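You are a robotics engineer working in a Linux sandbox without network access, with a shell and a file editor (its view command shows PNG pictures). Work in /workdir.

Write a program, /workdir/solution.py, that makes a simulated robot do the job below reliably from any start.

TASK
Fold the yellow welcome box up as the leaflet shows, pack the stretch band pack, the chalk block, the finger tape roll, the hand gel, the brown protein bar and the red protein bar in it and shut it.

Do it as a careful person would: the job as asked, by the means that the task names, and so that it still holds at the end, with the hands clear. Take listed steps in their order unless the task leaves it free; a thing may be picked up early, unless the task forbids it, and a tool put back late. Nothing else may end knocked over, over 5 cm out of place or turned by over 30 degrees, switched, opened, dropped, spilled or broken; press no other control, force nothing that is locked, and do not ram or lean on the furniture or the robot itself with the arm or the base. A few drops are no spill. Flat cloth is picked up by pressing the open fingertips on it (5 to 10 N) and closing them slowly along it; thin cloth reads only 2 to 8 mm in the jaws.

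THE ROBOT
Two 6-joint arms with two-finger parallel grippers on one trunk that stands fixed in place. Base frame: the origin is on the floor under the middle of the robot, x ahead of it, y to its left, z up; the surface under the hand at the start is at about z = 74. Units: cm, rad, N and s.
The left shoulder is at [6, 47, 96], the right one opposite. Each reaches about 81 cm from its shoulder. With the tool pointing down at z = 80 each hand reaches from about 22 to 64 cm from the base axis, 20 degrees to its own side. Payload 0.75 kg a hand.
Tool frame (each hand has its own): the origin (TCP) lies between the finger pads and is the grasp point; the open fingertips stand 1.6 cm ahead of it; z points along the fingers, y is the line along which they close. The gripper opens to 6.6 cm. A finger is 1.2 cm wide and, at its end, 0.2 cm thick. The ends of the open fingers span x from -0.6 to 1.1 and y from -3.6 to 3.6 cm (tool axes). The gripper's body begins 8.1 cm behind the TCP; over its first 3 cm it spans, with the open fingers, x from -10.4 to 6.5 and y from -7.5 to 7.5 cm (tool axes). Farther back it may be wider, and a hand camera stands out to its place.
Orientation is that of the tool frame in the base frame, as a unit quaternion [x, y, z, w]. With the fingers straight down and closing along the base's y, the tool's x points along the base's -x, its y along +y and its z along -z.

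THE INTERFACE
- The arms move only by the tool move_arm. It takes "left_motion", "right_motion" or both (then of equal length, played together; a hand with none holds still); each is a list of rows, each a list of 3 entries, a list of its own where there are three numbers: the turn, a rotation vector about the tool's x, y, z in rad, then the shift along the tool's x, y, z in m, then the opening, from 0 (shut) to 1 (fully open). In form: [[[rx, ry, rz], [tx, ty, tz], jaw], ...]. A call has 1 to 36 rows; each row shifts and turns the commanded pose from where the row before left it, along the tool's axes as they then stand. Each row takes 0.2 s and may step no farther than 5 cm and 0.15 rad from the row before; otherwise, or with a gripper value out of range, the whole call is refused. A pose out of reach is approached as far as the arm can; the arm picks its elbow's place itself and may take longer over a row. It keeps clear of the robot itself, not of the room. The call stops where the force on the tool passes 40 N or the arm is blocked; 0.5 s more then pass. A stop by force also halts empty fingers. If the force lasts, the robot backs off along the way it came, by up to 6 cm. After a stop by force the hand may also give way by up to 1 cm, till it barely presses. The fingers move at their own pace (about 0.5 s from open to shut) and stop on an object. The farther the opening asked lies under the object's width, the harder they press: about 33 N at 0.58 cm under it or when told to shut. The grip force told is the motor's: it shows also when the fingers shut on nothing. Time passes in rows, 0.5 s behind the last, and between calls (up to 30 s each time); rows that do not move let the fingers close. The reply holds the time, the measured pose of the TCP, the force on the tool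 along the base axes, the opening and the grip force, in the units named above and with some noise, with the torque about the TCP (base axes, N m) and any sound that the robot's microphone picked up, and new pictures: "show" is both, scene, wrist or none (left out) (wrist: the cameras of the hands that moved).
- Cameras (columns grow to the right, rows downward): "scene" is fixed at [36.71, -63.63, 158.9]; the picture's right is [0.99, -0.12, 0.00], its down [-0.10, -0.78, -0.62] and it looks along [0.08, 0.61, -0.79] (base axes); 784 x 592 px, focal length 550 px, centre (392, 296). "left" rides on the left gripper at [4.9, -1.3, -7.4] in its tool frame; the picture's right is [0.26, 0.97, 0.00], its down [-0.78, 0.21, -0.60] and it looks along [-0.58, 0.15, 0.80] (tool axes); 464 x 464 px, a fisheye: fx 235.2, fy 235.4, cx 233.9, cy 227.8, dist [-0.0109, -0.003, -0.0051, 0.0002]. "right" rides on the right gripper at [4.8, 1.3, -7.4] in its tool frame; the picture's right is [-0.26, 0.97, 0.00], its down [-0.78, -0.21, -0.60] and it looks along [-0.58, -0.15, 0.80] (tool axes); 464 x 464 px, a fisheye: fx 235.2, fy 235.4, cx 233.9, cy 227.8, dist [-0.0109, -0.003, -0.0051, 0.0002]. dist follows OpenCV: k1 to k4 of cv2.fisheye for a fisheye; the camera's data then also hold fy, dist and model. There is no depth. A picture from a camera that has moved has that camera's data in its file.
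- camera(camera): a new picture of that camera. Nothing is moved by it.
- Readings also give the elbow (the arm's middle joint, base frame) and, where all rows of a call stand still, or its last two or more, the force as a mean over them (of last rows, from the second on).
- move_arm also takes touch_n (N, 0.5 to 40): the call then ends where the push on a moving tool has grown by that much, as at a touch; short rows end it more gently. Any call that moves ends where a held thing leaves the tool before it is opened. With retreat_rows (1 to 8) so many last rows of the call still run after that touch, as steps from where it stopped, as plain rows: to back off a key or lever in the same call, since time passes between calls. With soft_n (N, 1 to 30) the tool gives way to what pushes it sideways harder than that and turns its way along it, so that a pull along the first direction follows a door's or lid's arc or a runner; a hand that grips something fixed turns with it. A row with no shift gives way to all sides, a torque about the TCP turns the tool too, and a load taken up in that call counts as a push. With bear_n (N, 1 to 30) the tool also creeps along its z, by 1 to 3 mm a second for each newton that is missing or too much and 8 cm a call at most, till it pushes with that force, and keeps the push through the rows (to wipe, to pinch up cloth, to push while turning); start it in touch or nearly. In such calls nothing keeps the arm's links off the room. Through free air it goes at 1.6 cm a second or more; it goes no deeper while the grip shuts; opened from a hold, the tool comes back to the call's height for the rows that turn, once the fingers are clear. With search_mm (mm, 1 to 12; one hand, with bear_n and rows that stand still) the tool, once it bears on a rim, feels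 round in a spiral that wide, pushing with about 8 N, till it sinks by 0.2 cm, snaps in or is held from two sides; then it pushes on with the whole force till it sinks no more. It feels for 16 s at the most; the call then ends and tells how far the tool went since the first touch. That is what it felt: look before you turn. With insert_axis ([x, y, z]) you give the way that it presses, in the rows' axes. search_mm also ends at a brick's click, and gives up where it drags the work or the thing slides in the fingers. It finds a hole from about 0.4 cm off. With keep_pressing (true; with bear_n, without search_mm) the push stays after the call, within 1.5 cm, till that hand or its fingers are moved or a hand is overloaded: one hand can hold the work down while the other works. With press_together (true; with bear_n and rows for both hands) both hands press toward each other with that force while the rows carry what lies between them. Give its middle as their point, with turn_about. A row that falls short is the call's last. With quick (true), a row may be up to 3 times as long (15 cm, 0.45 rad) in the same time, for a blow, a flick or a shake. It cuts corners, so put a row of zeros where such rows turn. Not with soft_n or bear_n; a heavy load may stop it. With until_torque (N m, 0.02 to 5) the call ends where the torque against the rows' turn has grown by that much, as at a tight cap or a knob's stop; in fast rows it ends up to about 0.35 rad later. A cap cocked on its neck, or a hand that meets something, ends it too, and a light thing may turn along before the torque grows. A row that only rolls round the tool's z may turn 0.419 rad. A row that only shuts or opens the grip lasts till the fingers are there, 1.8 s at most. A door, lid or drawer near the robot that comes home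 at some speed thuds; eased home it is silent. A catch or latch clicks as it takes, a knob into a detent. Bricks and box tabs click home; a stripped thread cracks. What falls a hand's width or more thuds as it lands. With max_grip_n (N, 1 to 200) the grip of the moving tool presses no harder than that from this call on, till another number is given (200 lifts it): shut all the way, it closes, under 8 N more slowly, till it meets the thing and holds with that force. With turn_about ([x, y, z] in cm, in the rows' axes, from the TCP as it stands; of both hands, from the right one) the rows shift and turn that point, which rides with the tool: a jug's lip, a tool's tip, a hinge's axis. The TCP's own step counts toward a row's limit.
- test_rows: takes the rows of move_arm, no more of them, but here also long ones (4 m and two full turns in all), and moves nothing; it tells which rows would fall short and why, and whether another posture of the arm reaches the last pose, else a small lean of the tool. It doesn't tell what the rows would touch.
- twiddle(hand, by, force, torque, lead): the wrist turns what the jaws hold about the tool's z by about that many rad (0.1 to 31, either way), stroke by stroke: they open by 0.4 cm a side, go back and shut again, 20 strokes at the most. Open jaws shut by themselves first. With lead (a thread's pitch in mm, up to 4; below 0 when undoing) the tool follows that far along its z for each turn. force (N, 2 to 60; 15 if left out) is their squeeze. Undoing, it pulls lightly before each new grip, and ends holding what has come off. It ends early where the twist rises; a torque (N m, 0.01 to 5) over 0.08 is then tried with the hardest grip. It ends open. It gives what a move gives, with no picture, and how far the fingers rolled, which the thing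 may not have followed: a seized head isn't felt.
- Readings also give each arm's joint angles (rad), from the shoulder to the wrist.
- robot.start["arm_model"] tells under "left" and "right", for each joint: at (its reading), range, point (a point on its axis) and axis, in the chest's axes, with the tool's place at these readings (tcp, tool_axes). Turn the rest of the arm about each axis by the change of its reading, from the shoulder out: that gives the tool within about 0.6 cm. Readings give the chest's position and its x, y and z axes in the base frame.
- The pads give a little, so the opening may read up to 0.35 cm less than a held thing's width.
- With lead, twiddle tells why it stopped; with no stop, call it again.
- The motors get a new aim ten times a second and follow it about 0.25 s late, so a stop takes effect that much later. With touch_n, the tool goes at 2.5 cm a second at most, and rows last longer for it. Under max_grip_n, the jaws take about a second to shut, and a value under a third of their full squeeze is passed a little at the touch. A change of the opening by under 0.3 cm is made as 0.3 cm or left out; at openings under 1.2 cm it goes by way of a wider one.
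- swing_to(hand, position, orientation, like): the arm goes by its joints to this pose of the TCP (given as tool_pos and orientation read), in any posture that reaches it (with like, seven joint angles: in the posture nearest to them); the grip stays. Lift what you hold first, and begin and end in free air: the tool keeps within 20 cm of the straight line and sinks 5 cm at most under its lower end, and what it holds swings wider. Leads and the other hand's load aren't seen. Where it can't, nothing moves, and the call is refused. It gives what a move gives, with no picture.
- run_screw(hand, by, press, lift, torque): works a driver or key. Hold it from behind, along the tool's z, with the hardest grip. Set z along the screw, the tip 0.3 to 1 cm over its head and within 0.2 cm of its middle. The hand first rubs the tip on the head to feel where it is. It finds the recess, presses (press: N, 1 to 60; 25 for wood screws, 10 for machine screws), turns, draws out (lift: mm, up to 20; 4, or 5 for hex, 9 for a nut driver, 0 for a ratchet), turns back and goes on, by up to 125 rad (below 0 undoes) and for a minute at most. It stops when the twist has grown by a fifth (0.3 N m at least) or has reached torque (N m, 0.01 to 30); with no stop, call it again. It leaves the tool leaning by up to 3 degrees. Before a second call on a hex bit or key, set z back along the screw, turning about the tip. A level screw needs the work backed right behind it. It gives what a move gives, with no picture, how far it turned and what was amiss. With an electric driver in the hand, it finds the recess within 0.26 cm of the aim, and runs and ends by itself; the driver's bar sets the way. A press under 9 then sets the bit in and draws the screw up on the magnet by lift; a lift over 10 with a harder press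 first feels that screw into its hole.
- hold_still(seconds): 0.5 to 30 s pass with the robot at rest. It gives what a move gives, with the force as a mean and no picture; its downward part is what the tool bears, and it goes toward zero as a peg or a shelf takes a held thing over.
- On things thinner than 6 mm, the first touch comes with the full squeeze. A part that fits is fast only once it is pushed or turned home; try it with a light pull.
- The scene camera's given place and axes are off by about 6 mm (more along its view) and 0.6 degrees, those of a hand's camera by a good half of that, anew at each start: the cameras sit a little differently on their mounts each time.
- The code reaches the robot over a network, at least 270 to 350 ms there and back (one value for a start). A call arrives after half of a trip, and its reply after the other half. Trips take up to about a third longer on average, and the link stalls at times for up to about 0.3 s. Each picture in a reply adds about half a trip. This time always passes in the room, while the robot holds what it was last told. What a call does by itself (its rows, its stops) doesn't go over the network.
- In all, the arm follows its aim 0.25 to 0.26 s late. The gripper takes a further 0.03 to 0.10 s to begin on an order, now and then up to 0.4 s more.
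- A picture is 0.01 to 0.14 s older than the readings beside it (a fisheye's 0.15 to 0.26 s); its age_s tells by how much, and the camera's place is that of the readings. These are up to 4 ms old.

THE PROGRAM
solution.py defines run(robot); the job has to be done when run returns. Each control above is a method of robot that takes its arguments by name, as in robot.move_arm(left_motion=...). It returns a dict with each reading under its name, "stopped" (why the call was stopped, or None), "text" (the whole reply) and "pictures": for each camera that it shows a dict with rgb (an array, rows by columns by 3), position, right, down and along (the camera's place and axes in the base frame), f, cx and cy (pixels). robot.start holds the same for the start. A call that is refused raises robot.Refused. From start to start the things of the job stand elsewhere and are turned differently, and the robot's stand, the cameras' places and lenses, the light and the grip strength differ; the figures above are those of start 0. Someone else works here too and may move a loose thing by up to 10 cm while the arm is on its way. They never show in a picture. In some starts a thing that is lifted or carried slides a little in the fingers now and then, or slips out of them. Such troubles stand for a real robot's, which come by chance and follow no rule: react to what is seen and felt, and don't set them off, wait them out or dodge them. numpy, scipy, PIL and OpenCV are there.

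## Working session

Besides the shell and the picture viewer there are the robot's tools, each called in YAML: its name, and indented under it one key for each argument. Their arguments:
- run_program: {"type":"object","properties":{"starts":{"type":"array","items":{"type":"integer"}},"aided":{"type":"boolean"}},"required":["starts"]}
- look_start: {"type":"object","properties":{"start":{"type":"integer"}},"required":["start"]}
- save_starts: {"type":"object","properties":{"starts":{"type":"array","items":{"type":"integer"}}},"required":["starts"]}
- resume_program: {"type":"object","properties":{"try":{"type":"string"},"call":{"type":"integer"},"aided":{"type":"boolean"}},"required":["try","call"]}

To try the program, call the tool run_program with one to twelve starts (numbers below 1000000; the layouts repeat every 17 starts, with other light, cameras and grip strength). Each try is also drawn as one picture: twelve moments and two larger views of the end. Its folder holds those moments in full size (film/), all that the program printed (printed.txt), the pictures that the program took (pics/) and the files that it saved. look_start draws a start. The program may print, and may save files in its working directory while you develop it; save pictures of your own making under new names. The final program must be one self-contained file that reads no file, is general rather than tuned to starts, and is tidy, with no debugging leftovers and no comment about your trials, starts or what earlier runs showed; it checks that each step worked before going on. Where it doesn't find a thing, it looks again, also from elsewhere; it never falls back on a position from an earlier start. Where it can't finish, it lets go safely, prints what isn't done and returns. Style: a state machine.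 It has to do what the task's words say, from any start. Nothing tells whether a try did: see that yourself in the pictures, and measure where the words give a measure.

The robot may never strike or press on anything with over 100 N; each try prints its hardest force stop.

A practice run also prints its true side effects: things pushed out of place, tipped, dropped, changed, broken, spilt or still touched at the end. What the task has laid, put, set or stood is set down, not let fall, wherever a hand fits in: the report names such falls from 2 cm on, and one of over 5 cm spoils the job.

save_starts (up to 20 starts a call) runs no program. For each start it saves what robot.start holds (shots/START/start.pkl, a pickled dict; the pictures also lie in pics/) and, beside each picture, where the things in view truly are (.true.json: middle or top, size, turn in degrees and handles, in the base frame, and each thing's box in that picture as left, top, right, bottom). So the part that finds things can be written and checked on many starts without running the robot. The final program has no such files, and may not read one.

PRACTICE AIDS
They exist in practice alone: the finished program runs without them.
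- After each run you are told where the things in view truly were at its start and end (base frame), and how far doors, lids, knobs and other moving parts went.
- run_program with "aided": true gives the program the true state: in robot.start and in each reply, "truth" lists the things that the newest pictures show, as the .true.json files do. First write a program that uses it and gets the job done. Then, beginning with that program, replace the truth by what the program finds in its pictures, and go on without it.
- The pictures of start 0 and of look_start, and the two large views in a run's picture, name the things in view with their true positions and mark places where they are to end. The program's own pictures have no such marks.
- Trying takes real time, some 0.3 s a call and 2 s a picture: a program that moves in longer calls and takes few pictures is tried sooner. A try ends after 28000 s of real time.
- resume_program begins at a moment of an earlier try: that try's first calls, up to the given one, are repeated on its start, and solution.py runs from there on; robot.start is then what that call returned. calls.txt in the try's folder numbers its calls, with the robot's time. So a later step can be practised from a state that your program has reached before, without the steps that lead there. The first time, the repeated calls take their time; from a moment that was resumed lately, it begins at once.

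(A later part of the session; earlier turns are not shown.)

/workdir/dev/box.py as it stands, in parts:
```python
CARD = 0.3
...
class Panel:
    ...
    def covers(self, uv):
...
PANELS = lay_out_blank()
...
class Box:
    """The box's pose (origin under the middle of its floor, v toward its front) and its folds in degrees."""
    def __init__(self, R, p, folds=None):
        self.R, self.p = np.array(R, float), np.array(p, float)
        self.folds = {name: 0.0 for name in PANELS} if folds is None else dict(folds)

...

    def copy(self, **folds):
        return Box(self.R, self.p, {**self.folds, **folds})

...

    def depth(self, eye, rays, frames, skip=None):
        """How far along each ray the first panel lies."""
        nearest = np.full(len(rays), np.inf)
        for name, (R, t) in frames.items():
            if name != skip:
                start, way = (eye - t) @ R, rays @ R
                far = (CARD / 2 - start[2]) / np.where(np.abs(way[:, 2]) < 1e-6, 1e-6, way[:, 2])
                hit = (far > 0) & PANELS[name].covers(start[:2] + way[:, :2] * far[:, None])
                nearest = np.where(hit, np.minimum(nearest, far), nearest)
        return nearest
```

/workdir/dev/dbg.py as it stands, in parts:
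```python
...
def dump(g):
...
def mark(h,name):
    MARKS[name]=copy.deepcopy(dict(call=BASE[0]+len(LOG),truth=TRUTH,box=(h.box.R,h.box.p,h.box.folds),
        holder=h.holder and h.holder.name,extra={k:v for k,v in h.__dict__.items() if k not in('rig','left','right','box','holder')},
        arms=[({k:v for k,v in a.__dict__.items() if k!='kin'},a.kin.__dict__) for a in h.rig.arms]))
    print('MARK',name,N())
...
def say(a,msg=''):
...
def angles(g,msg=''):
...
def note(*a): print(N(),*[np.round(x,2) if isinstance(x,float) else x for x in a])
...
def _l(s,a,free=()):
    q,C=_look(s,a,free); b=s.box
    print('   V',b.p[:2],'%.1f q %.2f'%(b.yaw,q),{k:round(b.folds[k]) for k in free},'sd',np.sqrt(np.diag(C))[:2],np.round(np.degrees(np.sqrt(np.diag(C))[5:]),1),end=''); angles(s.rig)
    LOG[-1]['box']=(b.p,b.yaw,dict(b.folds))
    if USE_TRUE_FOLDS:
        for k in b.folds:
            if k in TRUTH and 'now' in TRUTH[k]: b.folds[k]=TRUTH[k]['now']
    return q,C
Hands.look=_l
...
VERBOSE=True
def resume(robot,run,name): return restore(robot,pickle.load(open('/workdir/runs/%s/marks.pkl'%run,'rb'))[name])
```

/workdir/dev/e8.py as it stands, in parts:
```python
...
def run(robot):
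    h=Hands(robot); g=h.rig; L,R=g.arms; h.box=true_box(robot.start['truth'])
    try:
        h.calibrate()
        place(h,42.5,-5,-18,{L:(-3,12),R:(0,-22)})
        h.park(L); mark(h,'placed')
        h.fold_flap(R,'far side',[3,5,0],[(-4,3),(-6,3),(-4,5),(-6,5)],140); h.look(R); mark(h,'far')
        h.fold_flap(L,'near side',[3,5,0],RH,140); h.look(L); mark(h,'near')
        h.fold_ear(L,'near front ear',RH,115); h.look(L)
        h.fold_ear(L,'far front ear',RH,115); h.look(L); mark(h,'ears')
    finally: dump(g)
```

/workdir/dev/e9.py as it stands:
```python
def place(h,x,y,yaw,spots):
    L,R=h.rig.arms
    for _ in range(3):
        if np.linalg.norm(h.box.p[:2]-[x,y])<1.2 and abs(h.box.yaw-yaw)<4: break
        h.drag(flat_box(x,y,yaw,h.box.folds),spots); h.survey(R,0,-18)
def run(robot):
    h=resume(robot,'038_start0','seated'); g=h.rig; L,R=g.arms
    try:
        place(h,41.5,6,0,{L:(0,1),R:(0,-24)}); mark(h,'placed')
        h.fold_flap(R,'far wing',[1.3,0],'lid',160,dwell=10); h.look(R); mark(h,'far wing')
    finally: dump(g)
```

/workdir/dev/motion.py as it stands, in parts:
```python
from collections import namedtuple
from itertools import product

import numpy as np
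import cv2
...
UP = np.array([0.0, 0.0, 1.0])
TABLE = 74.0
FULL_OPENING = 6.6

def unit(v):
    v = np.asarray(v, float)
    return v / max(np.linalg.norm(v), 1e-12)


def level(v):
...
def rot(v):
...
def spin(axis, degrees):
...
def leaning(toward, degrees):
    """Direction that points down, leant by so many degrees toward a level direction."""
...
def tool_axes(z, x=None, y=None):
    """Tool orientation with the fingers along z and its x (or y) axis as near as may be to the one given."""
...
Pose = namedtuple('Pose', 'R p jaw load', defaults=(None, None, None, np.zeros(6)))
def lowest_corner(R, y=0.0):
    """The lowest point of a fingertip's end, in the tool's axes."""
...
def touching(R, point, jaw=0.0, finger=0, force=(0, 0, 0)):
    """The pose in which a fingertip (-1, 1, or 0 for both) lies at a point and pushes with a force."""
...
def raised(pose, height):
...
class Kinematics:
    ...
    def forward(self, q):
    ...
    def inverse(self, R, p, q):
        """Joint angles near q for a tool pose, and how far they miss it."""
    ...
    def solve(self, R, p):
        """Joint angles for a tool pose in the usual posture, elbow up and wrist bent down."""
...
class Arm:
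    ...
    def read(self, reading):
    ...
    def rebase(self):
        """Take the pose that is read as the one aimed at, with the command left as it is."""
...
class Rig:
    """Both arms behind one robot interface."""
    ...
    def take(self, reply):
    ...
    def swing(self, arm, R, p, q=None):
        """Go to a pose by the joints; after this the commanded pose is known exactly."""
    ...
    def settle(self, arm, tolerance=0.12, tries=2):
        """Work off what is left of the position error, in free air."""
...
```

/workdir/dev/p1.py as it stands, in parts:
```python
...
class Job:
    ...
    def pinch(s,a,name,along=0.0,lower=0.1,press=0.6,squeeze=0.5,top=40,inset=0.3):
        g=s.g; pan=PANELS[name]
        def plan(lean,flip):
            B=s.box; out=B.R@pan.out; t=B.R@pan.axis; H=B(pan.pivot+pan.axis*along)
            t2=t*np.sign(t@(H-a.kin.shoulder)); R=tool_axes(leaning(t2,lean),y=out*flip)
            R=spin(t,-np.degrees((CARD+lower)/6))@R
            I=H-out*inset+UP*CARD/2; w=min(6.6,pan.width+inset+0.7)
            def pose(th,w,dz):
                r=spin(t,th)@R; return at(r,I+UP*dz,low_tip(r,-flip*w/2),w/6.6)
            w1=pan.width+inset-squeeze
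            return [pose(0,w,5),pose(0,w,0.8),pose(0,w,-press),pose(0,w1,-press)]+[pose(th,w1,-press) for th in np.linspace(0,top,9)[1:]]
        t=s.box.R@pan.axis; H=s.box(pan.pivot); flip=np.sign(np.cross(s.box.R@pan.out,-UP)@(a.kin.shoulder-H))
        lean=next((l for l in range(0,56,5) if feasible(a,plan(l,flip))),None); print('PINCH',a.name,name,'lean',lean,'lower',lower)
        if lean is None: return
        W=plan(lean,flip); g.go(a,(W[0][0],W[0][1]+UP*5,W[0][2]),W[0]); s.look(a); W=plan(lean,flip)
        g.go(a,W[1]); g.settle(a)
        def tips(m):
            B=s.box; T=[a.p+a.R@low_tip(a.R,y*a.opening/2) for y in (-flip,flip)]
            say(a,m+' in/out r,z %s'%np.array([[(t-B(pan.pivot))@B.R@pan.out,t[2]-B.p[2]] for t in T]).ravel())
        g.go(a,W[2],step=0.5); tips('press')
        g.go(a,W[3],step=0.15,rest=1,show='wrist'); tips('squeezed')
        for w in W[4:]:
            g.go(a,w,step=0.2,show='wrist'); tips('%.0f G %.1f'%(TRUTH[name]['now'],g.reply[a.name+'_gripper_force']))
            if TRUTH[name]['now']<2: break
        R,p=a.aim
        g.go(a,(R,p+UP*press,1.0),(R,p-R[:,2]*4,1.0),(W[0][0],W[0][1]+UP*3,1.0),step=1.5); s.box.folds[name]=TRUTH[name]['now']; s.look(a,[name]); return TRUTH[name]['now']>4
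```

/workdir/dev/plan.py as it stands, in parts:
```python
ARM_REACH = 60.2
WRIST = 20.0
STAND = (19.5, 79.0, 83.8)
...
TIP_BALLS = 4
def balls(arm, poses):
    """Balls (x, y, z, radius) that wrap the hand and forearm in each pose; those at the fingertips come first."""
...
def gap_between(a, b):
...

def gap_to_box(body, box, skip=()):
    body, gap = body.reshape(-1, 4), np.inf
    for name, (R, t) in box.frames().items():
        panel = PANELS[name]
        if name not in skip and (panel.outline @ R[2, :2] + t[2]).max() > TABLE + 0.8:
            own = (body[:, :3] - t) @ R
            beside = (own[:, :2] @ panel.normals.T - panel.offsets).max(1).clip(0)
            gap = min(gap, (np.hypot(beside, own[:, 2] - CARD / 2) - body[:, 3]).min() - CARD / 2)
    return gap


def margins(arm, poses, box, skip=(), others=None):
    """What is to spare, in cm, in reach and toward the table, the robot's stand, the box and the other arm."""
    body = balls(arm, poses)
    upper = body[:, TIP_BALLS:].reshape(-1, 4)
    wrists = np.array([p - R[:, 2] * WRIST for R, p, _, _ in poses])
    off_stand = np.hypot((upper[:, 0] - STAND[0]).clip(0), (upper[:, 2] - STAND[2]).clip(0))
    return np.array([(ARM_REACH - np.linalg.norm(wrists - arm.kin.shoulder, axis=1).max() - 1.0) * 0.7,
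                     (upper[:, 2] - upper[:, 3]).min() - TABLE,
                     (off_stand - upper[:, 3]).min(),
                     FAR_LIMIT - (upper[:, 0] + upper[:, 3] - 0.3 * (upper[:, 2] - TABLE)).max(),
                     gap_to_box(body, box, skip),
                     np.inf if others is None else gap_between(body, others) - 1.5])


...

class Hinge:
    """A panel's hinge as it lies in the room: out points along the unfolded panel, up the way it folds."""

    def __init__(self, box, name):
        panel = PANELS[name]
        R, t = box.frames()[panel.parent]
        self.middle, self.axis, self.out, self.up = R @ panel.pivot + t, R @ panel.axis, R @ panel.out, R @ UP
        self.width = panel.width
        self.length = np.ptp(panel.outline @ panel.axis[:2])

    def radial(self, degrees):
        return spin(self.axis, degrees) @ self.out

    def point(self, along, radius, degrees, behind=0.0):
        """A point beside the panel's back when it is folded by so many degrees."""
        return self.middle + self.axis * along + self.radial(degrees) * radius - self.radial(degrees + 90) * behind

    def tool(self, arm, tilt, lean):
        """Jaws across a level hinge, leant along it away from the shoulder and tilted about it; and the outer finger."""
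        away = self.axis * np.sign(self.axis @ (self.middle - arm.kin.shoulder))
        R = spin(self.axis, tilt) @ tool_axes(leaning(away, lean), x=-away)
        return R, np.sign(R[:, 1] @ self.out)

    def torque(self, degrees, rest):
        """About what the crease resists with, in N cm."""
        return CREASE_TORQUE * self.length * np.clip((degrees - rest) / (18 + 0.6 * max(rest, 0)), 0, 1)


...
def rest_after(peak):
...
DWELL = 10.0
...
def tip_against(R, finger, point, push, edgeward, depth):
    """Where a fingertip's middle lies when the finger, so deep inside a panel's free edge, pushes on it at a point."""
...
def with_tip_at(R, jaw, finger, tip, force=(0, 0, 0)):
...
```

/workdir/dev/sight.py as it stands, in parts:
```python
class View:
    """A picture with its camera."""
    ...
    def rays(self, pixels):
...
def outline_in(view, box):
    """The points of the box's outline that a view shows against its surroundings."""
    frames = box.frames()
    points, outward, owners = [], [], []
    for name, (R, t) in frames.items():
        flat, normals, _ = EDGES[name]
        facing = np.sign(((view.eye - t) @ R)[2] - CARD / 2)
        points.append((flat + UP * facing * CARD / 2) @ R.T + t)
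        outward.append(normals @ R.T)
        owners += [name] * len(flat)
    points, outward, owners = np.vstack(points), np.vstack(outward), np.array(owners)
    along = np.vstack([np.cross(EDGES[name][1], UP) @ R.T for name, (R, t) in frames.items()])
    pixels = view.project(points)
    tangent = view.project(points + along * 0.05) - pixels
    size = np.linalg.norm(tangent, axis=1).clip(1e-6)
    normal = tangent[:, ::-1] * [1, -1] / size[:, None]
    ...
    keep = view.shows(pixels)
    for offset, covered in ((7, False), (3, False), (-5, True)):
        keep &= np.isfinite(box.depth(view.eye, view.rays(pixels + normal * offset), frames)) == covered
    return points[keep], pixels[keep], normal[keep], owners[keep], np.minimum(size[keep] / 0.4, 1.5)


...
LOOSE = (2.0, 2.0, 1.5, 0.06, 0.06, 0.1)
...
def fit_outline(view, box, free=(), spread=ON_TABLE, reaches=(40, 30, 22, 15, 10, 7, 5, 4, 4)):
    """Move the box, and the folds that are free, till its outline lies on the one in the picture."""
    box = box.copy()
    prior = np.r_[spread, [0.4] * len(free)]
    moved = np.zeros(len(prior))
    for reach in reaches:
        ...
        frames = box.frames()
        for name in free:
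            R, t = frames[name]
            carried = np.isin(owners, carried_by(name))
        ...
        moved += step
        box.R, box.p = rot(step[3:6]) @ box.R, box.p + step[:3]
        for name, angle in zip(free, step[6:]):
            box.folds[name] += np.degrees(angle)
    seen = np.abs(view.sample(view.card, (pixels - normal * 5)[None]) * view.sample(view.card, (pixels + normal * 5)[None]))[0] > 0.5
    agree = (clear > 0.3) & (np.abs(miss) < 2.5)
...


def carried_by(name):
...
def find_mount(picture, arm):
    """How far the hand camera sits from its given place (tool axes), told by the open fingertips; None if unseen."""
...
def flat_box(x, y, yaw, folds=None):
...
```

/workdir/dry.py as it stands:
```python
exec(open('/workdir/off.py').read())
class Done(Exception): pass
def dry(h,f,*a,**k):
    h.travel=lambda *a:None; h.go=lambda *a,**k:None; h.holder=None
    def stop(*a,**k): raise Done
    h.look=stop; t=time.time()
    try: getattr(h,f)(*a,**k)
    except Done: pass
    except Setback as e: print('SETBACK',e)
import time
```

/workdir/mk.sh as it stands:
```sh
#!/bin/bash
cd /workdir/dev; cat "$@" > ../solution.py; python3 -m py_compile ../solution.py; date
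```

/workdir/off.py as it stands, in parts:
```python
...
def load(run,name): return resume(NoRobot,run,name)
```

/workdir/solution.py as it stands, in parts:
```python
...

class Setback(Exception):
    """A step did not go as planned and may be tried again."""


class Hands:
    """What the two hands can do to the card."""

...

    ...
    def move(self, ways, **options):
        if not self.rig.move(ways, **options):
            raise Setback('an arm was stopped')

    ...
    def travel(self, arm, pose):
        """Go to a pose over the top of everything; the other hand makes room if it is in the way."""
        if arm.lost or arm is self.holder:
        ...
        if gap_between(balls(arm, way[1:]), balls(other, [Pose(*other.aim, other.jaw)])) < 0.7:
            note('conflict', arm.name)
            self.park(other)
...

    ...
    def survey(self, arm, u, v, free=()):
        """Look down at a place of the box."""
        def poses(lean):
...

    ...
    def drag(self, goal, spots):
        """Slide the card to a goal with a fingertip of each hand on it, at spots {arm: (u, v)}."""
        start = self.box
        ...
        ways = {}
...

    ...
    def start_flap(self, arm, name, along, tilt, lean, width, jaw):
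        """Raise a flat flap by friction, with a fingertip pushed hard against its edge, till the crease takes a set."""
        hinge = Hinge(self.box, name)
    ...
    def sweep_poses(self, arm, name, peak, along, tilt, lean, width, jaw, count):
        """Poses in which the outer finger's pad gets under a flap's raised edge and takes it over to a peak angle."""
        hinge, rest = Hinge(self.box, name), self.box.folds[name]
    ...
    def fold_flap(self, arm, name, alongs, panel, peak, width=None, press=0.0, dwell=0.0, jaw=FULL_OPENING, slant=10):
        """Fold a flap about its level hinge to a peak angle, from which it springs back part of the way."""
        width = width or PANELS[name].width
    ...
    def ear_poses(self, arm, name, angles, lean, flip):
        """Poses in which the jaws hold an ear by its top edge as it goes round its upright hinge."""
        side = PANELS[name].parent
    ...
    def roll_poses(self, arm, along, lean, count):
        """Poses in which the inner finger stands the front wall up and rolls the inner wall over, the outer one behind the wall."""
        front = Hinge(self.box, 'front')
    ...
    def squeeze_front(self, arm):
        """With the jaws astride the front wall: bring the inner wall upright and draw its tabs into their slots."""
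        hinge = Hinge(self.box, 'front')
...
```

```bash
cd /workdir && python3 - <<'E'
s=open('dev/plan.py').read()
old=s[s.index("def margins("):s.index("class Hinge:")]
new='''def margins(arm, poses, box, skip=()):
    """What is to spare, in cm, in reach and toward the table, the robot's stand, the leaflet and the box."""
    body = balls(arm, poses)
    upper = body[:, TIP_BALLS:].reshape(-1, 4)
    wrists = np.array([p - R[:, 2] * WRIST for R, p, _, _ in poses])
    off_stand = np.hypot((upper[:, 0] - STAND[0]).clip(0), (upper[:, 2] - STAND[2]).clip(0))
    return np.array([(ARM_REACH - np.linalg.norm(wrists - arm.kin.shoulder, axis=1).max() - 1.0) * 0.7,
                     (upper[:, 2] - upper[:, 3]).min() - TABLE,
                     (off_stand - upper[:, 3]).min(),
                     FAR_LIMIT - (upper[:, 0] + upper[:, 3] - 0.3 * (upper[:, 2] - TABLE)).max(),
                     gap_to_box(body, box, skip)])


FAR_LIMIT = 66.0
ENOUGH = 1.5
TOO_TIGHT = -0.5


def followable(arm, poses):
    q = arm.kin.solve(*poses[0][:2])[0]
    for R, p, _, _ in poses:
        q, miss = arm.kin.inverse(R, p, q)
        if miss > 0.02 or q[1] > 1.14 or q[4] < 0.22 or abs(q[5]) > 2.98:
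            return False
    return True


class Candidate:
    """One way for an arm to do something; its poses are worked out and checked only when asked for."""

    def __init__(self, arm, option, poses_of, box, skip):
        self.arm, self.option, self.poses_of, self.box, self.skip = arm, option, poses_of, box, skip

    @cached_property
    def poses(self):
        return self.poses_of(*self.option)

    @cached_property
    def spare(self):
        return margins(self.arm, self.poses, self.box, self.skip).min()

    @cached_property
    def body(self):
        return balls(self.arm, self.poses + [above(pose, self.box) for pose in self.poses])

    @cached_property
    def followable(self):
        return followable(self.arm, self.poses)


def candidates(arm, options, poses_of, box, skip=()):
    return [Candidate(arm, option, poses_of, box, skip) for option in options]


def choose(dislike, *groups):
    """One candidate from each group: the least disliked ones that leave enough room, to each other as well."""
    best, best_rating = None, -np.inf
    rated = [(dislike(*(value for one in team for value in one.option)), team) for team in product(*groups)]
    for cost, team in sorted(rated, key=lambda entry: entry[0]):
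        needed = max(best_rating + cost, TOO_TIGHT)
        if needed >= ENOUGH:
            break
        if all(one.spare > needed for one in team):
            spare = min([one.spare for one in team] + [gap_between(a.body, b.body) - 1.5 for a, b in combinations(team, 2)])
            if spare > needed and all(one.followable for one in team):
                best, best_rating, SPARE[0] = team, min(spare, ENOUGH) - cost, spare
    if best is None:
        raise Setback('a place is out of reach')
    return [value for one in best for value in one.option]


SPARE = [0]


def above(pose, box):
    """The pose drawn back along the fingers till they clear the box."""
    lowest = min((pose.p + pose.R @ lowest_corner(pose.R, y))[2] for y in (-3.3, 3.3))
    rise = max(0.0, max(TABLE + 8.5, box.top + 2.5) - lowest)
    return Pose(pose.R, pose.p + pose.R[:, 2] * rise / min(pose.R[2, 2], -0.7), pose.jaw)


'''
s=s.replace(old,new)
s=s.replace("def gap_to_box(body, box, skip=()):\n    body, gap = body.reshape(-1, 4), np.inf\n    for name, (R, t) in box.frames().items():\n        panel = PANELS[name]\n        if name not in skip and (panel.outline @ R[2, :2] + t[2]).max() > TABLE + 0.8:",
"def gap_to_box(body, box, skip=()):\n    body, gap = body.reshape(-1, 4), np.inf\n    for name, (R, t) in box.frames.items():\n        panel = PANELS[name]\n        if name not in skip and box.heights[name] > TABLE + 0.8:")
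s=s.replace("box.frames()[","box.frames[")
open('dev/plan.py','w').write(s)

s=open('dev/motion.py').read()
s=s.replace("from collections import namedtuple\nfrom itertools import product\n","from collections import namedtuple\nfrom functools import cached_property\nfrom itertools import combinations, product\n")
s=s.replace("def unit(v):",'class Setback(Exception):\n    """A step did not go as planned and may be tried again."""\n\n\ndef unit(v):',1)
open('dev/motion.py','w').write(s)

s=open('dev/box.py').read()
old=s[s.index("    def copy(self, **folds):"):s.index("    def depth(")]
new='''    def folded(self, folds):
        return Box(self.R, self.p, {**self.folds, **folds})

    @property
    def yaw(self):
        return np.degrees(np.arctan2(self.R[1, 0], self.R[0, 0]))

    @cached_property
    def frames(self):
        """For each panel the turn and shift that take it from the flat blank to where it is."""
        frames = {}
        for name, panel in PANELS.items():
            R, t = frames.get(panel.parent, (self.R, self.p))
            r = spin(panel.axis, self.folds[name])
            frames[name] = (R @ r, R @ (panel.pivot - r @ panel.pivot) + t)
        return frames

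    @cached_property
    def heights(self):
        return {name: (PANELS[name].outline @ R[2, :2]).max() + t[2] for name, (R, t) in self.frames.items()}

    @property
    def top(self):
        return max(self.heights.values())

'''
s=s.replace(old,new)
s=s.replace("def depth(self, eye, rays, frames, skip=None):","def depth(self, eye, rays):")
s=s.replace('''        for name, (R, t) in frames.items():
            if name != skip:
                start, way = (eye - t) @ R, rays @ R
                far = (CARD / 2 - start[2]) / np.where(np.abs(way[:, 2]) < 1e-6, 1e-6, way[:, 2])
                hit = (far > 0) & PANELS[name].covers(start[:2] + way[:, :2] * far[:, None])
                nearest = np.where(hit, np.minimum(nearest, far), nearest)
''','''        for name, (R, t) in self.frames.items():
            start, way = (eye - t) @ R, rays @ R
            far = (CARD / 2 - start[2]) / np.where(np.abs(way[:, 2]) < 1e-6, 1e-6, way[:, 2])
            hit = (far > 0) & PANELS[name].covers(start[:2] + way[:, :2] * far[:, None])
            nearest = np.where(hit, np.minimum(nearest, far), nearest)
''')
s=s.replace("self.folds = {name: 0.0 for name in PANELS} if folds is None else dict(folds)","self.folds = MappingProxyType({name: 0.0 for name in PANELS} if folds is None else dict(folds))")
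open('dev/box.py','w').write(s)
s=open('dev/motion.py').read()
s=s.replace("from itertools import combinations, product\n","from itertools import combinations, product\nfrom types import MappingProxyType\n")
open('dev/motion.py','w').write(s)

s=open('dev/sight.py').read()
s=s.replace("    frames = box.frames()\n    points, outward","    frames = box.frames\n    points, outward")
s=s.replace("view.rays(pixels + normal * offset), frames)","view.rays(pixels + normal * offset))")
s=s.replace("    box = box.copy()\n    prior","    prior")
s=s.replace("        frames = box.frames()\n        for name in free:\n            R, t = frames[name]","        for name in free:\n            R, t = box.frames[name]")
s=s.replace('''        box.R, box.p = rot(step[3:6]) @ box.R, box.p + step[:3]
        for name, angle in zip(free, step[6:]):
            box.folds[name] += np.degrees(angle)
''','''        folds = {name: box.folds[name] + np.degrees(angle) for name, angle in zip(free, step[6:])}
        box = Box(rot(step[3:6]) @ box.R, box.p + step[:3], {**box.folds, **folds})
''')
open('dev/sight.py','w').write(s)

s=open('dev/dbg.py').read()
s=s.replace("box=(h.box.R,h.box.p,h.box.folds)","box=(h.box.R,h.box.p,dict(h.box.folds))")
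s=s.replace("""        for k in b.folds:
            if k in TRUTH and 'now' in TRUTH[k]: b.folds[k]=TRUTH[k]['now']
""","""        s.box=b.folded({k:TRUTH[k]['now'] for k in b.folds if k in TRUTH and 'now' in TRUTH[k]})
""")
open('dev/dbg.py','w').write(s)
E
cp dev/hands.py dev/hands_old3.py
cat > dev/hands.py <<'E'


PRESS = 22.0
HOLD = 24.0


class Hands:
    """What the two hands can do to the card."""

    def __init__(self, robot):
        self.rig = Rig(robot)
        self.left, self.right = self.rig.arms
        self.box = None
        self.holder = None

    def other(self, arm):
        return self.right if arm is self.left else self.left

    def move(self, ways, **options):
        if not self.rig.move(ways, **options):
            raise Setback('an arm was stopped')

    def go(self, arm, *way, **options):
        self.move({arm: way}, **options)

    def note_folds(self, folds):
        self.box = self.box.folded(folds)

    def lift(self, arm):
        if arm is self.holder:
            self.holder = None
        self.rig.go(arm, Pose(), above(Pose(*arm.aim, arm.jaw), self.box))
        if arm.lost:
            self.rig.swing(arm, arm.R, arm.p + UP * 1.5)

    def travel(self, arm, pose):
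        """Go to a pose over the top of everything; the other hand makes room if it is in the way."""
        if arm.lost or arm is self.holder:
            self.lift(arm)
        start, goal = above(Pose(*arm.aim, arm.jaw), self.box), above(pose, self.box)
        q0, q1 = arm.kin.inverse(start.R, start.p, arm.q)[0], arm.kin.solve(goal.R, goal.p)[0]
        stages = np.linspace(0, 1, 3 + int(np.abs(q1 - q0).max() / 0.27))[1:-1]
        way = [start] + [above(Pose(*arm.kin.forward(q0 + (q1 - q0) * t), pose.jaw), self.box) for t in stages] + [goal, pose]
        other = self.other(arm)
        if gap_between(balls(arm, way[1:]), balls(other, [Pose(*other.aim, other.jaw)])) < 0.7:
            note('conflict', arm.name)
            self.park(other)
        self.go(arm, *way, turn=0.14)

    def park(self, arm):
        p = np.array([33, np.sign(arm.kin.shoulder[1]) * 32, TABLE + 20])
        if np.linalg.norm(arm.aim[1] - p) > 1:
            self.travel(arm, Pose(tool_axes(-UP, x=-level(p - arm.kin.shoulder)), p, FULL_OPENING))

    def calibrate(self):
        sightings = []
        for arm in self.rig.arms:
            self.park(self.other(arm))
            side, shots = np.sign(arm.kin.shoulder[1]), []
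            for (u, v, z), lean, bank, roll in (((0, 5, 15), 10, 0, 0), ((-8, 2, 11), 0, 15, 60),
                                                ((6, 8, 12), 30, -15, -50), ((8, -6, 11), 35, 10, 30)):
                p = self.box(u, v * side - 6, z)
                away = level(p - arm.kin.shoulder)
                R = spin(away, bank * side) @ tool_axes(leaning(away, lean), x=-away) @ spin(UP, roll * side)
                self.travel(arm, Pose(R, p, FULL_OPENING))
                picture = self.rig.picture(arm)
                shots.append((View(picture), arm.told[0], arm.q_now, find_mount(picture, arm)))
            arm.camera_shift = np.median([mount for *_, mount in shots if mount is not None], 0)
            for view, R, q, _ in shots:
                view.eye = view.eye + R @ arm.camera_shift
                seen, agreement, covariance = fit_outline(view, self.box, spread=LOOSE)
                if agreement > 0.7:
                    sightings.append((arm, q, seen, covariance))
        self.box = calibrate(self.rig.arms, sightings, self.box)
        self.rig.take(self.rig.reply)
        for arm in self.rig.arms:
            arm.rebase()

    def look(self, arm, free=()):
        view = arm.view(self.rig.picture(arm))
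        seen, agreement, covariance = fit_outline(view, self.box, free)
        self.box = flat_box(*seen.p[:2], seen.yaw, seen.folds)
        return agreement, covariance

    def survey(self, arm, u, v, free=()):
        """Look down at a place of the box."""
        def poses(lean):
            away = level(self.box(u, v) - arm.kin.shoulder)
            return [Pose(tool_axes(leaning(away, lean), x=-away), self.box(u, v, 13) + away * 4, FULL_OPENING)]
        option = choose(lambda lean: lean / 100, candidates(arm, product(range(10, 60, 5)), poses, self.box))
        self.travel(arm, poses(*option)[0])
        return self.look(arm, free)

    def pressing(self, arm, point, lean, roll, bank=0.0, force=0.0):
        away = level(point - arm.kin.shoulder)
        return touching(spin(away, bank) @ tool_axes(leaning(away, lean), x=-away) @ spin(UP, roll), point, force=-UP * force)

    def drag(self, goal, spots):
        """Slide the card to a goal with a fingertip of each hand on it, at spots {arm: (u, v)}."""
        start = self.box
        turn = (goal.yaw - start.yaw + 180) % 360 - 180
        stages = [flat_box(*(start.p + (goal.p - start.p) * t)[:2], start.yaw + turn * t, start.folds)
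                  for t in np.linspace(0, 1, 9)]
        ways = {}
        for arm, spot in spots.items():
            def poses(lean, roll, stage=start):
                return [self.pressing(arm, stage(*spot, CARD), lean, roll)]
            option = choose(lambda lean, roll: lean / 200 - min(0, margins(arm, poses(lean, roll, goal), goal).min() - 1),
                            candidates(arm, product(range(10, 50, 5), (-30, 0, 30)), poses, start))
            first = poses(*option)[0]
            pull = unit(goal(*spot) - start(*spot)) * 2.2
            ways[arm] = [first] + [touching(first.R, stage(*spot, CARD - 0.1), force=pull * (k > 0) - UP * 5)
                                   for k, stage in enumerate(stages)]
            self.travel(arm, raised(first, 1.0))
        done = self.rig.move({arm: way[:2] for arm, way in ways.items()}, step=0.6)
        done = done and self.rig.move({arm: way[2:] for arm, way in ways.items()}, step=2.0)
        self.box = stages[-1] if done else start
        self.rig.move({arm: [raised(Pose(arm.aim[0], arm.p, 0.0), 1.0), above(Pose(arm.aim[0], arm.p, 0.0), self.box)] for arm in ways})

    def set_to_work(self, arm, options, poses, skip, dislike, panel, unease):
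        """Bring a hand over the start of its work, and press a flat panel down with the other where unease(point) is least."""
        other = self.other(arm)
        corners = PANELS[panel].outline
        spots = product(*[np.linspace(low + 0.1 * (high - low) + 1, high - 0.1 * (high - low) - 1, 7)
                          for low, high in zip(corners.min(0), corners.max(0))])
        points = [self.box(*spot, CARD) for spot in spots]
        works = [work for work in candidates(arm, options, lambda *o: poses(*o, count=6), self.box, skip) if work.spare > TOO_TIGHT]
        works = sorted(works, key=lambda work: dislike(*work.option) - min(work.spare, ENOUGH))[:24]
        uneases = {(work.option, k): unease(point, *work.option) for work in works for k, point in enumerate(points)}
        likely = sorted(range(len(points)), key=lambda k: min((uneases[work.option, k] for work in works), default=0)
                        + max(0, np.linalg.norm((points[k] - other.kin.shoulder)[:2]) - 67) / 3)[:21]

        def hold(k, lean, roll, bank, force=0.0):
            return self.pressing(other, points[k] - UP * 0.1 * (force > 0), lean, roll, bank, force)

        def cost(*values):
            option, (k, lean, roll, bank) = values[:-4], values[-4:]
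            return dislike(*option) + uneases[option, k] + lean / 200 + abs(roll) / 500 + abs(bank) / 100
        holds = candidates(other, product(likely, range(10, 53, 7), range(-90, 91, 30), (-18, 0, 18)), lambda *o: [hold(*o)], self.box)
        values = choose(cost, works, holds)
        option, grip = values[:-4], values[-4:]
        note('work', arm.name, option, 'hold', (points[grip[0]] - self.box.p) @ self.box.R, grip[1:], SPARE[0], uneases[tuple(option), grip[0]])
        self.travel(arm, above(poses(*option, count=6)[0], self.box))
        self.travel(other, raised(hold(*grip), 0.8))
        self.go(other, hold(*grip), hold(*grip, force=HOLD), step=0.5)
        self.holder = other
        return option

    def trace(self, arm, way, msg, n=4, **options):
        for k in range(0, len(way), n):
            self.go(arm, *way[k:k + n], show='both' if VERBOSE else None, **options)
            if VERBOSE:
                say(arm, msg); angles(self.rig)

    def start_flap(self, arm, name, along, tilt, lean, width, jaw):
        """Raise a flat flap by friction, with a fingertip pushed hard against its edge, till the crease takes a set."""
        hinge = Hinge(self.box, name)
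        R, outer = hinge.tool(arm, -tilt, lean)
        thrust = max(10.0, 2.65 * hinge.torque(90, 0) / width)

        def pose(angle, push, outside=0.0, down=0.0):
            force = hinge.radial(angle + 90) * hinge.torque(angle, 0) / width * (push > 0) - hinge.radial(angle) * push - UP * down
            return touching(R, hinge.point(along, width + outside, angle, CARD / 2), jaw, outer, force)
        self.go(arm, raised(pose(0, 0, 1.2), 0.7))
        self.go(arm, pose(0, 0, 1.2, 3), pose(0, 6, -0.15, 3), step=0.7, rest=1)
        miss = arm.p - pose(0, 0).p
        felt = miss - hinge.axis * (miss @ hinge.axis)
        note('felt', felt @ hinge.out, felt[2])
        hinge.middle = hinge.middle + felt
        holding = Pose(load=self.holder.load)
        bracing = Pose(load=holding.load + np.r_[hinge.out * thrust * 0.55, 0, 0, 0])
        self.go(arm, pose(0, 0, 0.5, 3), pose(0, 0, 0.5, PRESS), pose(0, thrust + 1, 0, PRESS), step=0.7, rest=1)
        say(arm, 'dug')
        self.move({arm: [pose(0, thrust, 0, 1)] + [pose(angle, thrust) for angle in (4, 9, 15, 22, 29, 36)], self.holder: [bracing]},
                  step=0.7, show='wrist')
        say(arm, 'started'); angles(self.rig)
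        self.move({arm: [pose(22, thrust / 2), pose(12, 0, 1.2)], self.holder: [holding]}, step=0.8)
        self.note_folds({name: np.degrees(0.9 / width)})
        return felt

    def sweep_poses(self, arm, name, peak, along, tilt, lean, width, jaw, count):
        """Poses in which the outer finger's pad gets under a flap's raised edge and takes it over to a peak angle."""
        hinge, rest = Hinge(self.box, name), self.box.folds[name]
        R, outer = hinge.tool(arm, -tilt, lean)
        flush = 88 - tilt
        first = min(width * np.sin(np.radians(min(rest, 90))), 1.7)
        poses = []
        for angle in np.linspace(rest, peak, count):
            depth = max(first, np.interp(angle, (30, flush), (0.0, 1.7)))
            tip = hinge.point(along, width, angle, CARD / 2) - hinge.radial(max(angle, flush)) * depth
            push = hinge.radial(angle + 90) * hinge.torque(angle, rest) / (width - depth * (angle > flush))
            thrust = -hinge.radial(angle) * np.interp(angle, (30, 60), (4, 0)) - UP * 3 * (tip[2] < TABLE + 0.3)
            poses.append(touching(R, tip, jaw, outer, push + thrust))
        return [Pose(R, poses[0].p + hinge.out * 1.2, jaw, poses[0].load * [0, 0, 1, 0, 0, 0])] + poses

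    def fold_flap(self, arm, name, alongs, panel, peak, width=None, press=0.0, dwell=0.0, jaw=FULL_OPENING, slant=10):
        """Fold a flap about its level hinge to a peak angle, from which it springs back part of the way."""
        width = width or PANELS[name].width
        hinge = Hinge(self.box, name)

        def poses(along, tilt, lean, count):
            return self.sweep_poses(arm, name, peak, along, tilt, lean, width, jaw, count)

        def unease(point, along, tilt, lean):
            edge, lift = hinge.point(along, width, 0), hinge.torque(90, 0) / width
            centre = ((point * HOLD - edge * lift) / (HOLD - lift) - self.box.p) @ self.box.R
            tipping = (PANELS[panel].normals @ centre[:2] - PANELS[panel].offsets).max()
            return abs((point - edge) @ hinge.axis) / 7 + max(0, tipping + 0.7)
        option = self.set_to_work(arm, product(alongs, (10, 15, 20), range(0, 46, 5)), poses, carried_by(name),
                                  lambda along, tilt, lean: 0.1 * alongs.index(along) + abs(tilt - slant) / 20 + lean / 100, panel, unease)
        self.look(arm)
        felt = self.start_flap(arm, name, *option, width, jaw) if self.box.folds[name] < 3 else np.zeros(3)
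        way = [pose._replace(p=pose.p + felt) for pose in poses(*option, count=15)]
        self.go(arm, way[0], step=1.5)
        self.trace(arm, way[1:], 'sweep', n=5, step=0.8)
        if press:
            self.go(arm, Pose(load=arm.load * (1 + press / np.linalg.norm(arm.load[:3]))), show='wrist'); angles(self.rig, 'pressed')
        if dwell:
            self.rig.take(self.rig.robot.hold_still(seconds=dwell))
        self.note_folds({name: max(self.box.folds[name], rest_after(peak))})
        back = poses(*option, count=5)[:0:-1]
        self.go(arm, *[raised(pose, 0.3) for pose in back], step=1.5)
        self.lift(arm)

    def ear_poses(self, arm, name, angles, lean, flip):
        """Poses in which the jaws hold an ear by its top edge as it goes round its upright hinge."""
        hinge = Hinge(self.box.folded({PANELS[name].parent: 88}), name)
        z = leaning(hinge.middle - arm.kin.shoulder, lean)
        return [with_tip_at(tool_axes(z, y=hinge.radial(angle + 90) * flip), 0.0, 0, hinge.point(0, 3.6, angle) + UP * 1.1)
                for angle in angles]

    def turn_ear(self, arm, name, peak):
        rest = self.box.folds[name]

        def poses(lean, flip, count):
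            way = self.ear_poses(arm, name, np.linspace(rest, peak, count), lean, flip)
            return [way[0]._replace(jaw=4.5)] + way
        option = self.set_to_work(arm, product(range(0, 16, 5), (-1, 1)), poses, carried_by(PANELS[name].parent),
                                  lambda lean, flip: lean / 12, 'base', lambda point, *_: np.linalg.norm((point - self.box.p)[:2]) / 20)
        self.look(arm)
        way = poses(*option, count=13)
        self.go(arm, way[0], step=2)
        self.go(arm, way[1], rest=3, max_grip_n=20)
        say(arm, 'gripped')
        self.trace(arm, way[2:], 'ear', n=6, step=1.0)
        self.rig.take(self.rig.robot.hold_still(seconds=DWELL))
        self.note_folds({name: rest_after(peak)})
        back = self.ear_poses(arm, name, np.linspace(peak, rest_after(peak), 6), *option)
        self.go(arm, *back, back[-1]._replace(jaw=3.0), rest=2, step=1.5, max_grip_n=200)
        self.lift(arm)

    def roll_poses(self, arm, along, lean, count, last=243):
        """Poses in which the inner finger stands the front wall up and rolls the inner wall over, the outer one behind the wall."""
        front = Hinge(self.box, 'front')
        rest = self.box.folds['front']
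        poses = []
        for total in np.linspace(rest - 8, last, count):
            box = self.box.folded({'front': min(total, 91), 'rim': np.clip(total - 91, 0, 90), 'inner': max(total - 181, 0)})
            hinge, angle = Hinge(box, 'inner'), box.folds['inner']
            R, outer = front.tool(arm, -np.interp(total, (45, 110), (30, 0)), lean)
            point, push = hinge.point(along, 3.7, angle, CARD / 2), hinge.radial(angle + 90)
            tip = tip_against(R, -outer, point, push, hinge.radial(angle), 1.6 * (total < 130))
            span = (front.middle - tip) @ front.out + np.interp(total, (170, 215), (1.3, 0.25))
            force = -front.out * np.interp(total, (rest, 91, 110, 150, 190), (0, 3, 4, 2, 0)) \
                - UP * np.interp(total, (91, 120, 180, 205), (0, 6, 8, 10))
            poses.append(with_tip_at(R, np.clip(span, 0, FULL_OPENING), -outer, tip, force))
        return poses

    def roll_front(self, arm):
        option = self.set_to_work(arm, product((0, -2, 2), range(0, 31, 5)), lambda *o, count: self.roll_poses(arm, *o, count + 3, 190),
                                  carried_by('front'), lambda along, lean: abs(along) / 10 + lean / 100,
                                  'base', lambda point, *_: abs((point - self.box.p) @ self.box.R[:, 0]) / 8)
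        self.look(arm)
        way = self.roll_poses(arm, *option, 25)
        self.go(arm, way[0])
        self.go(arm, *way[1:19], step=0.9, show='both'); angles(self.rig)
        self.lift(self.other(arm))
        self.trace(arm, way[19:], 'roll', n=3, step=0.9)
        self.squeeze_front(arm)

    def squeeze_front(self, arm):
        """With the jaws astride the front wall: bring the inner wall upright and draw its tabs into their slots."""
        hinge = Hinge(self.box, 'front')
        arm.rebase()
        tip = arm.p + arm.R[:, 2] * 1.6
        p = arm.p + hinge.out * ((hinge.middle - tip) @ hinge.out - 0.33) + UP * (TABLE + 1.4 - tip[2])
        self.go(arm, Pose(p=p, jaw=0.0), rest=4, step=0.3, show='wrist')
        say(arm, 'squeezed'); angles(self.rig)
        arm.rebase()
        self.rig.go(arm, Pose(load=np.r_[-UP * 30, 0, 0, 0]), rest=2, show='wrist')
        say(arm, 'drawn'); angles(self.rig)
        self.rig.go(arm, Pose(), Pose(jaw=FULL_OPENING), rest=1)
        self.note_folds({name: 90.0 for name in ('front', 'rim', 'inner', 'near side', 'far side', 'near front ear', 'far front ear')})
        self.lift(arm)

    def press_rim(self, arm):
        def poses(lean, force=0.0):
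            R = tool_axes(leaning(-self.box.R[:, 1], lean), x=self.box.R[:, 1])
            return [touching(R, self.box(0, 8.05, 5.85), force=-UP * force)]
        option = choose(lambda lean: lean / 10, candidates(arm, product(range(0, 30, 5)), poses, self.box, carried_by('front')))
        self.travel(arm, raised(poses(*option)[0], 0.9))
        self.look(arm)
        self.go(arm, raised(poses(*option)[0], 0.8))
        self.rig.settle(arm)
        self.rig.go(arm, *poses(*option), *poses(*option, force=22.0), step=0.5, rest=1)
        self.lift(arm)
E
./mk.sh motion.py box.py sight.py plan.py hands.py dbg.py e9.py && cat > t1.py <<'E'
exec(open('/workdir/dry.py').read())
h=load('038_start0','seated'); L,R=h.rig.arms
f=dict(h.box.folds)
for x,y,yaw in ((42.5,6,0),(43.5,6,0),(44.5,6,0),(46,5,-8)):
    print(x,y,yaw); t=time.time()
    h.box=flat_box(x,y,yaw,f)
    dry(h,'fold_flap',R,'tuck',[5,3,1],'lid',160); h.note_folds({'tuck':100})
    dry(h,'fold_flap',R,'far wing',[-1.5,0],'lid',160); h.note_folds({'far wing':95})
    dry(h,'fold_flap',R,'near wing',[1.5,0],'lid',160)
    dry(h,'fold_flap',L,'near wing',[1.5,0],'lid',160); print(time.time()-t)
E
python3 t1.py
```

```text
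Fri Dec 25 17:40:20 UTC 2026
42.5 6 0
#206 work right [3, 10, 0] hold [ -7.17 -20.48   0.3 ] [45, 0, 18] 1.37 0.6
#206 work right [0, 10, 25] hold [ -4.78 -22.32   0.3 ] [45, 0, 0] 1.26 0.0
#206 work right [1.5, 10, 35] hold [  0.   -18.63   0.3 ] [45, -30, 0] 0.27 0.31
#206 work left [0, 10, 45] hold [  4.78 -22.32   0.3 ] [10, 30, 18] 0.44 0.0
7.234899044036865
43.5 6 0
#206 work right [3, 10, 0] hold [ -7.17 -20.48   0.3 ] [45, 0, 18] 1.32 0.6
#206 work right [0, 10, 30] hold [ -4.78 -22.32   0.3 ] [45, 0, 0] 1.13 0.0
#206 work right [1.5, 10, 30] hold [  2.39 -16.79   0.3 ] [38, -60, 0] 1.07 0.57
#206 work left [1.5, 10, 40] hold [  4.78 -22.32   0.3 ] [10, 30, 18] 0.6 0.22
8.67360234260559
44.5 6 0
#206 work right [3, 10, 0] hold [ -7.17 -20.48   0.3 ] [45, 0, 18] 1.28 0.6
#206 work right [0, 10, 35] hold [ -4.78 -22.32   0.3 ] [45, -90, 0] 0.67 0.0
#206 work right [1.5, 10, 30] hold [  2.39 -16.79   0.3 ] [45, -60, 0] 0.93 0.57
#206 work left [1.5, 10, 40] hold [  4.78 -22.32   0.3 ] [10, 30, 18] 0.6 0.22
9.34767198562622
46 5 -8
#206 work right [3, 10, 0] hold [ -7.17 -18.63   0.3 ] [45, 0, 18] 1.74 0.74
#206 work right [-1.5, 10, 25] hold [ -4.78 -20.48   0.3 ] [45, 0, 0] 1.56 0.05
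#206 work right [1.5, 10, 15] hold [ -2.39 -20.48   0.3 ] [52, -90, -18] -0.49 0.05
#206 work left [0, 15, 45] hold [  4.78 -22.32   0.3 ] [10, 30, 18] 0.82 0.0
11.668931245803833
```

```bash
cd /workdir && cat > dev/e9.py <<'E'
def place(h,x,y,yaw,spots):
    L,R=h.rig.arms
    for _ in range(3):
        if np.linalg.norm(h.box.p[:2]-[x,y])<0.8 and abs(h.box.yaw-yaw)<3: break
        h.drag(flat_box(x,y,yaw,h.box.folds),spots); h.survey(R,0,-18)
def run(robot):
    h=resume(robot,'038_start0','seated'); g=h.rig; L,R=g.arms
    try:
        place(h,43.5,6,0,{L:(0,1),R:(0,-24)}); mark(h,'placed')
        h.fold_flap(R,'tuck',[5,3,1],'lid',168,dwell=10); h.look(R); mark(h,'tuck')
    finally: dump(g)
E
./mk.sh motion.py box.py sight.py plan.py hands.py dbg.py e9.py
```

```text
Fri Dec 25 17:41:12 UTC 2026
```

resume_program:
  try: "038_start0"
  call: 206
  aided: true

```text
start 0: the program ran to its end; ended at 621 s after 31 calls; force stops 0; side effects: wb box lid is still touched; picture: runs/039_start0/film.png
truly, at the start (base frame, cm): yellow welcome box middle [43.5, -4.7, 74.1], turned 175.0 degrees; stretch band pack middle [49.8, 33.3, 75.0], turned 0.0 degrees; yellow welcome box inside top [43.4, -4.9, 74.3], turned 175.0 degrees; chalk block middle [46.4, 23.7, 75.1], turned -64.0 degrees; finger tape roll middle [63.5, 34.5, 75.2], turned -74.0 degrees; hand gel middle [57.1, 26.1, 75.0], turned -20.0 degrees; brown protein bar middle [32.9, 22.7, 74.9], turned -3.0 degrees; red protein bar middle [36.6, 33.2, 74.9], turned -24.0 degrees; yellow welcome box right side middle [30.1, -3.5, 74.1], turned to 0.0 degrees (shut 90.0, open 0.0); yellow welcome box right front ear middle [31.2, 7.7, 74.1], turned to -0.0 degrees (shut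 90.0, open 0.0); yellow welcome box right back ear middle [29.1, -14.7, 74.1], turned to 0.0 degrees (shut 90.0, open 0.0); yellow welcome box front wall middle [44.6, 6.6, 74.1], turned to -0.0 degrees (shut 90.0, open 0.0); yellow welcome box wall top middle [44.8, 9.7, 74.1], turned to -0.0 degrees (shut 90.0, open 0.0); small yellow plate middle [56.5, 40.5, 78.6], turned 0.0 degrees; medium green plate middle [56.5, 44.9, 79.6], turned 0.0 degrees; yellow welcome box inner wall middle [45.1, 12.7, 74.1], turned to -0.0 degrees (shut 90.0, open 0.0)
truly, at the end (base frame, cm): yellow welcome box middle [42.4, 7.3, 74.2], turned -177.0 degrees; stretch band pack middle [49.8, 33.3, 75.0], turned 0.0 degrees; yellow welcome box inside top [42.5, 7.1, 74.3], turned -177.0 degrees; chalk block middle [46.4, 23.7, 75.1], turned -64.0 degrees; finger tape roll middle [63.5, 34.5, 75.2], turned -74.0 degrees; hand gel middle [57.1, 26.1, 75.0], turned -20.0 degrees; brown protein bar middle [32.9, 22.7, 74.9], turned -3.0 degrees; red protein bar middle [36.6, 33.2, 74.9], turned -24.0 degrees; yellow welcome box right lid wing middle [31.5, -16.1, 74.2], turned to 0.3 degrees (shut 90.0, open 0.0); yellow welcome box lid middle [43.8, -15.0, 74.1], turned to 0.1 degrees (shut 90.0, open 0.0); yellow welcome box lid flap middle [44.4, -25.4, 74.1], turned to 0.1 degrees (shut 90.0, open 0.0); yellow welcome box right back ear middle [35.2, -1.6, 76.9], turned to 88.2 degrees (shut 90.0, open 0.0); yellow welcome box back wall middle [43.1, -4.1, 74.1], turned to -0.1 degrees (shut 90.0, open 0.0); yellow welcome box left lid wing middle [56.1, -14.6, 74.2], turned to 0.3 degrees (shut 90.0, open 0.0); yellow welcome box left back ear middle [50.7, -0.6, 76.9], turned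 to 87.6 degrees (shut 90.0, open 0.0); yellow welcome box right side middle [31.8, 6.7, 76.9], turned to 89.4 degrees (shut 90.0, open 0.0)
truly, parts that move: yellow welcome box right side turns from 90 (shut) to 0 (open) degrees: 0 at the start, 0 to 89.6 on the way, 89.4 at the end; yellow welcome box right front ear turns from 90 (shut) to 0 (open) degrees: -0 at the start, -0 to 90 on the way, 89.6 at the end; yellow welcome box right back ear turns from 90 (shut) to 0 (open) degrees: 0 at the start, 0 to 88.3 on the way, 88.2 at the end; yellow welcome box front wall turns from 90 (shut) to 0 (open) degrees: -0 at the start, -0 to 90.4 on the way, 89.5 at the end; yellow welcome box wall top turns from 90 (shut) to 0 (open) degrees: -0 at the start, -0 to 91.7 on the way, 91.7 at the end; yellow welcome box inner wall turns from 90 (shut) to 0 (open) degrees: -0 at the start, -0 to 100.5 on the way, 87.5 at the end; yellow welcome box back wall turns from 90 (shut) to 0 (open) degrees: 0 at the start, -1.3 to 0 on the way, -0.1 at the end; yellow welcome box left side turns from 90 (shut) to 0 (open) degrees: 89.7 at the start, 89.5 to 89.7 on the way, 89.5 at the end
   V [42.32  4.56] 3.4 q 0.98 {} sd [0.11 0.11] [0.3]   T  42.4 4.5 4/0 fbe=88 fs=90 front=90 inner=88 nfe=90 ns=90 rim=92
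   V [43.28  6.06] 0.9 q 0.98 {} sd [0.11 0.11] [0.3]   T  43.4 6.1 2/0 fbe=88 fs=90 front=90 inner=88 nfe=90 ns=89 rim=92
MARK placed #220
#220 work right [3, 10, 0] hold [ -7.17 -20.48   0.3 ] [45, 0, 18] 1.43 0.6
   V [43.18  5.92] 1.4 q 1.00 {} sd [0.15 0.03] [0.3]   T  43.4 6.1 2/0 fbe=88 nbe=88 ns=89
#226 felt -0.13 0.05
#227 r dug d [ 0.04 -0.1  -0.1 ] F [ -1. -17.  18.] op 6.6 
#228 r started d [-0.9   3.    0.28] F [ 1. -1. -5.] op 6.6 
   T  42.4 7.3 3/0 fbe=88 nbe=88 ns=89
#231 r sweep d [-0.03  1.11  0.42] F [-0. -1. -4.] op 6.6 
   T  42.4 7.3 3/0 fbe=88 nbe=88 ns=89
#232 r sweep d [-0.69  1.66  0.39] F [-6. -5.  2.] op 6.6 
   T  42.4 7.3 3/0 fbe=88 nbe=88 ns=89
#233 r sweep d [-0.58  0.26 -0.32] F [-4. -3.  2.] op 6.6 
   T  42.4 7.3 3/0 fbe=88 nbe=88 ns=89
   V [42.35  7.27] 3.1 q 0.35 {} sd [0.22 0.08] [0.5]   T  42.4 7.3 3/0 fbe=88 nbe=88 ns=89
MARK tuck #237
```

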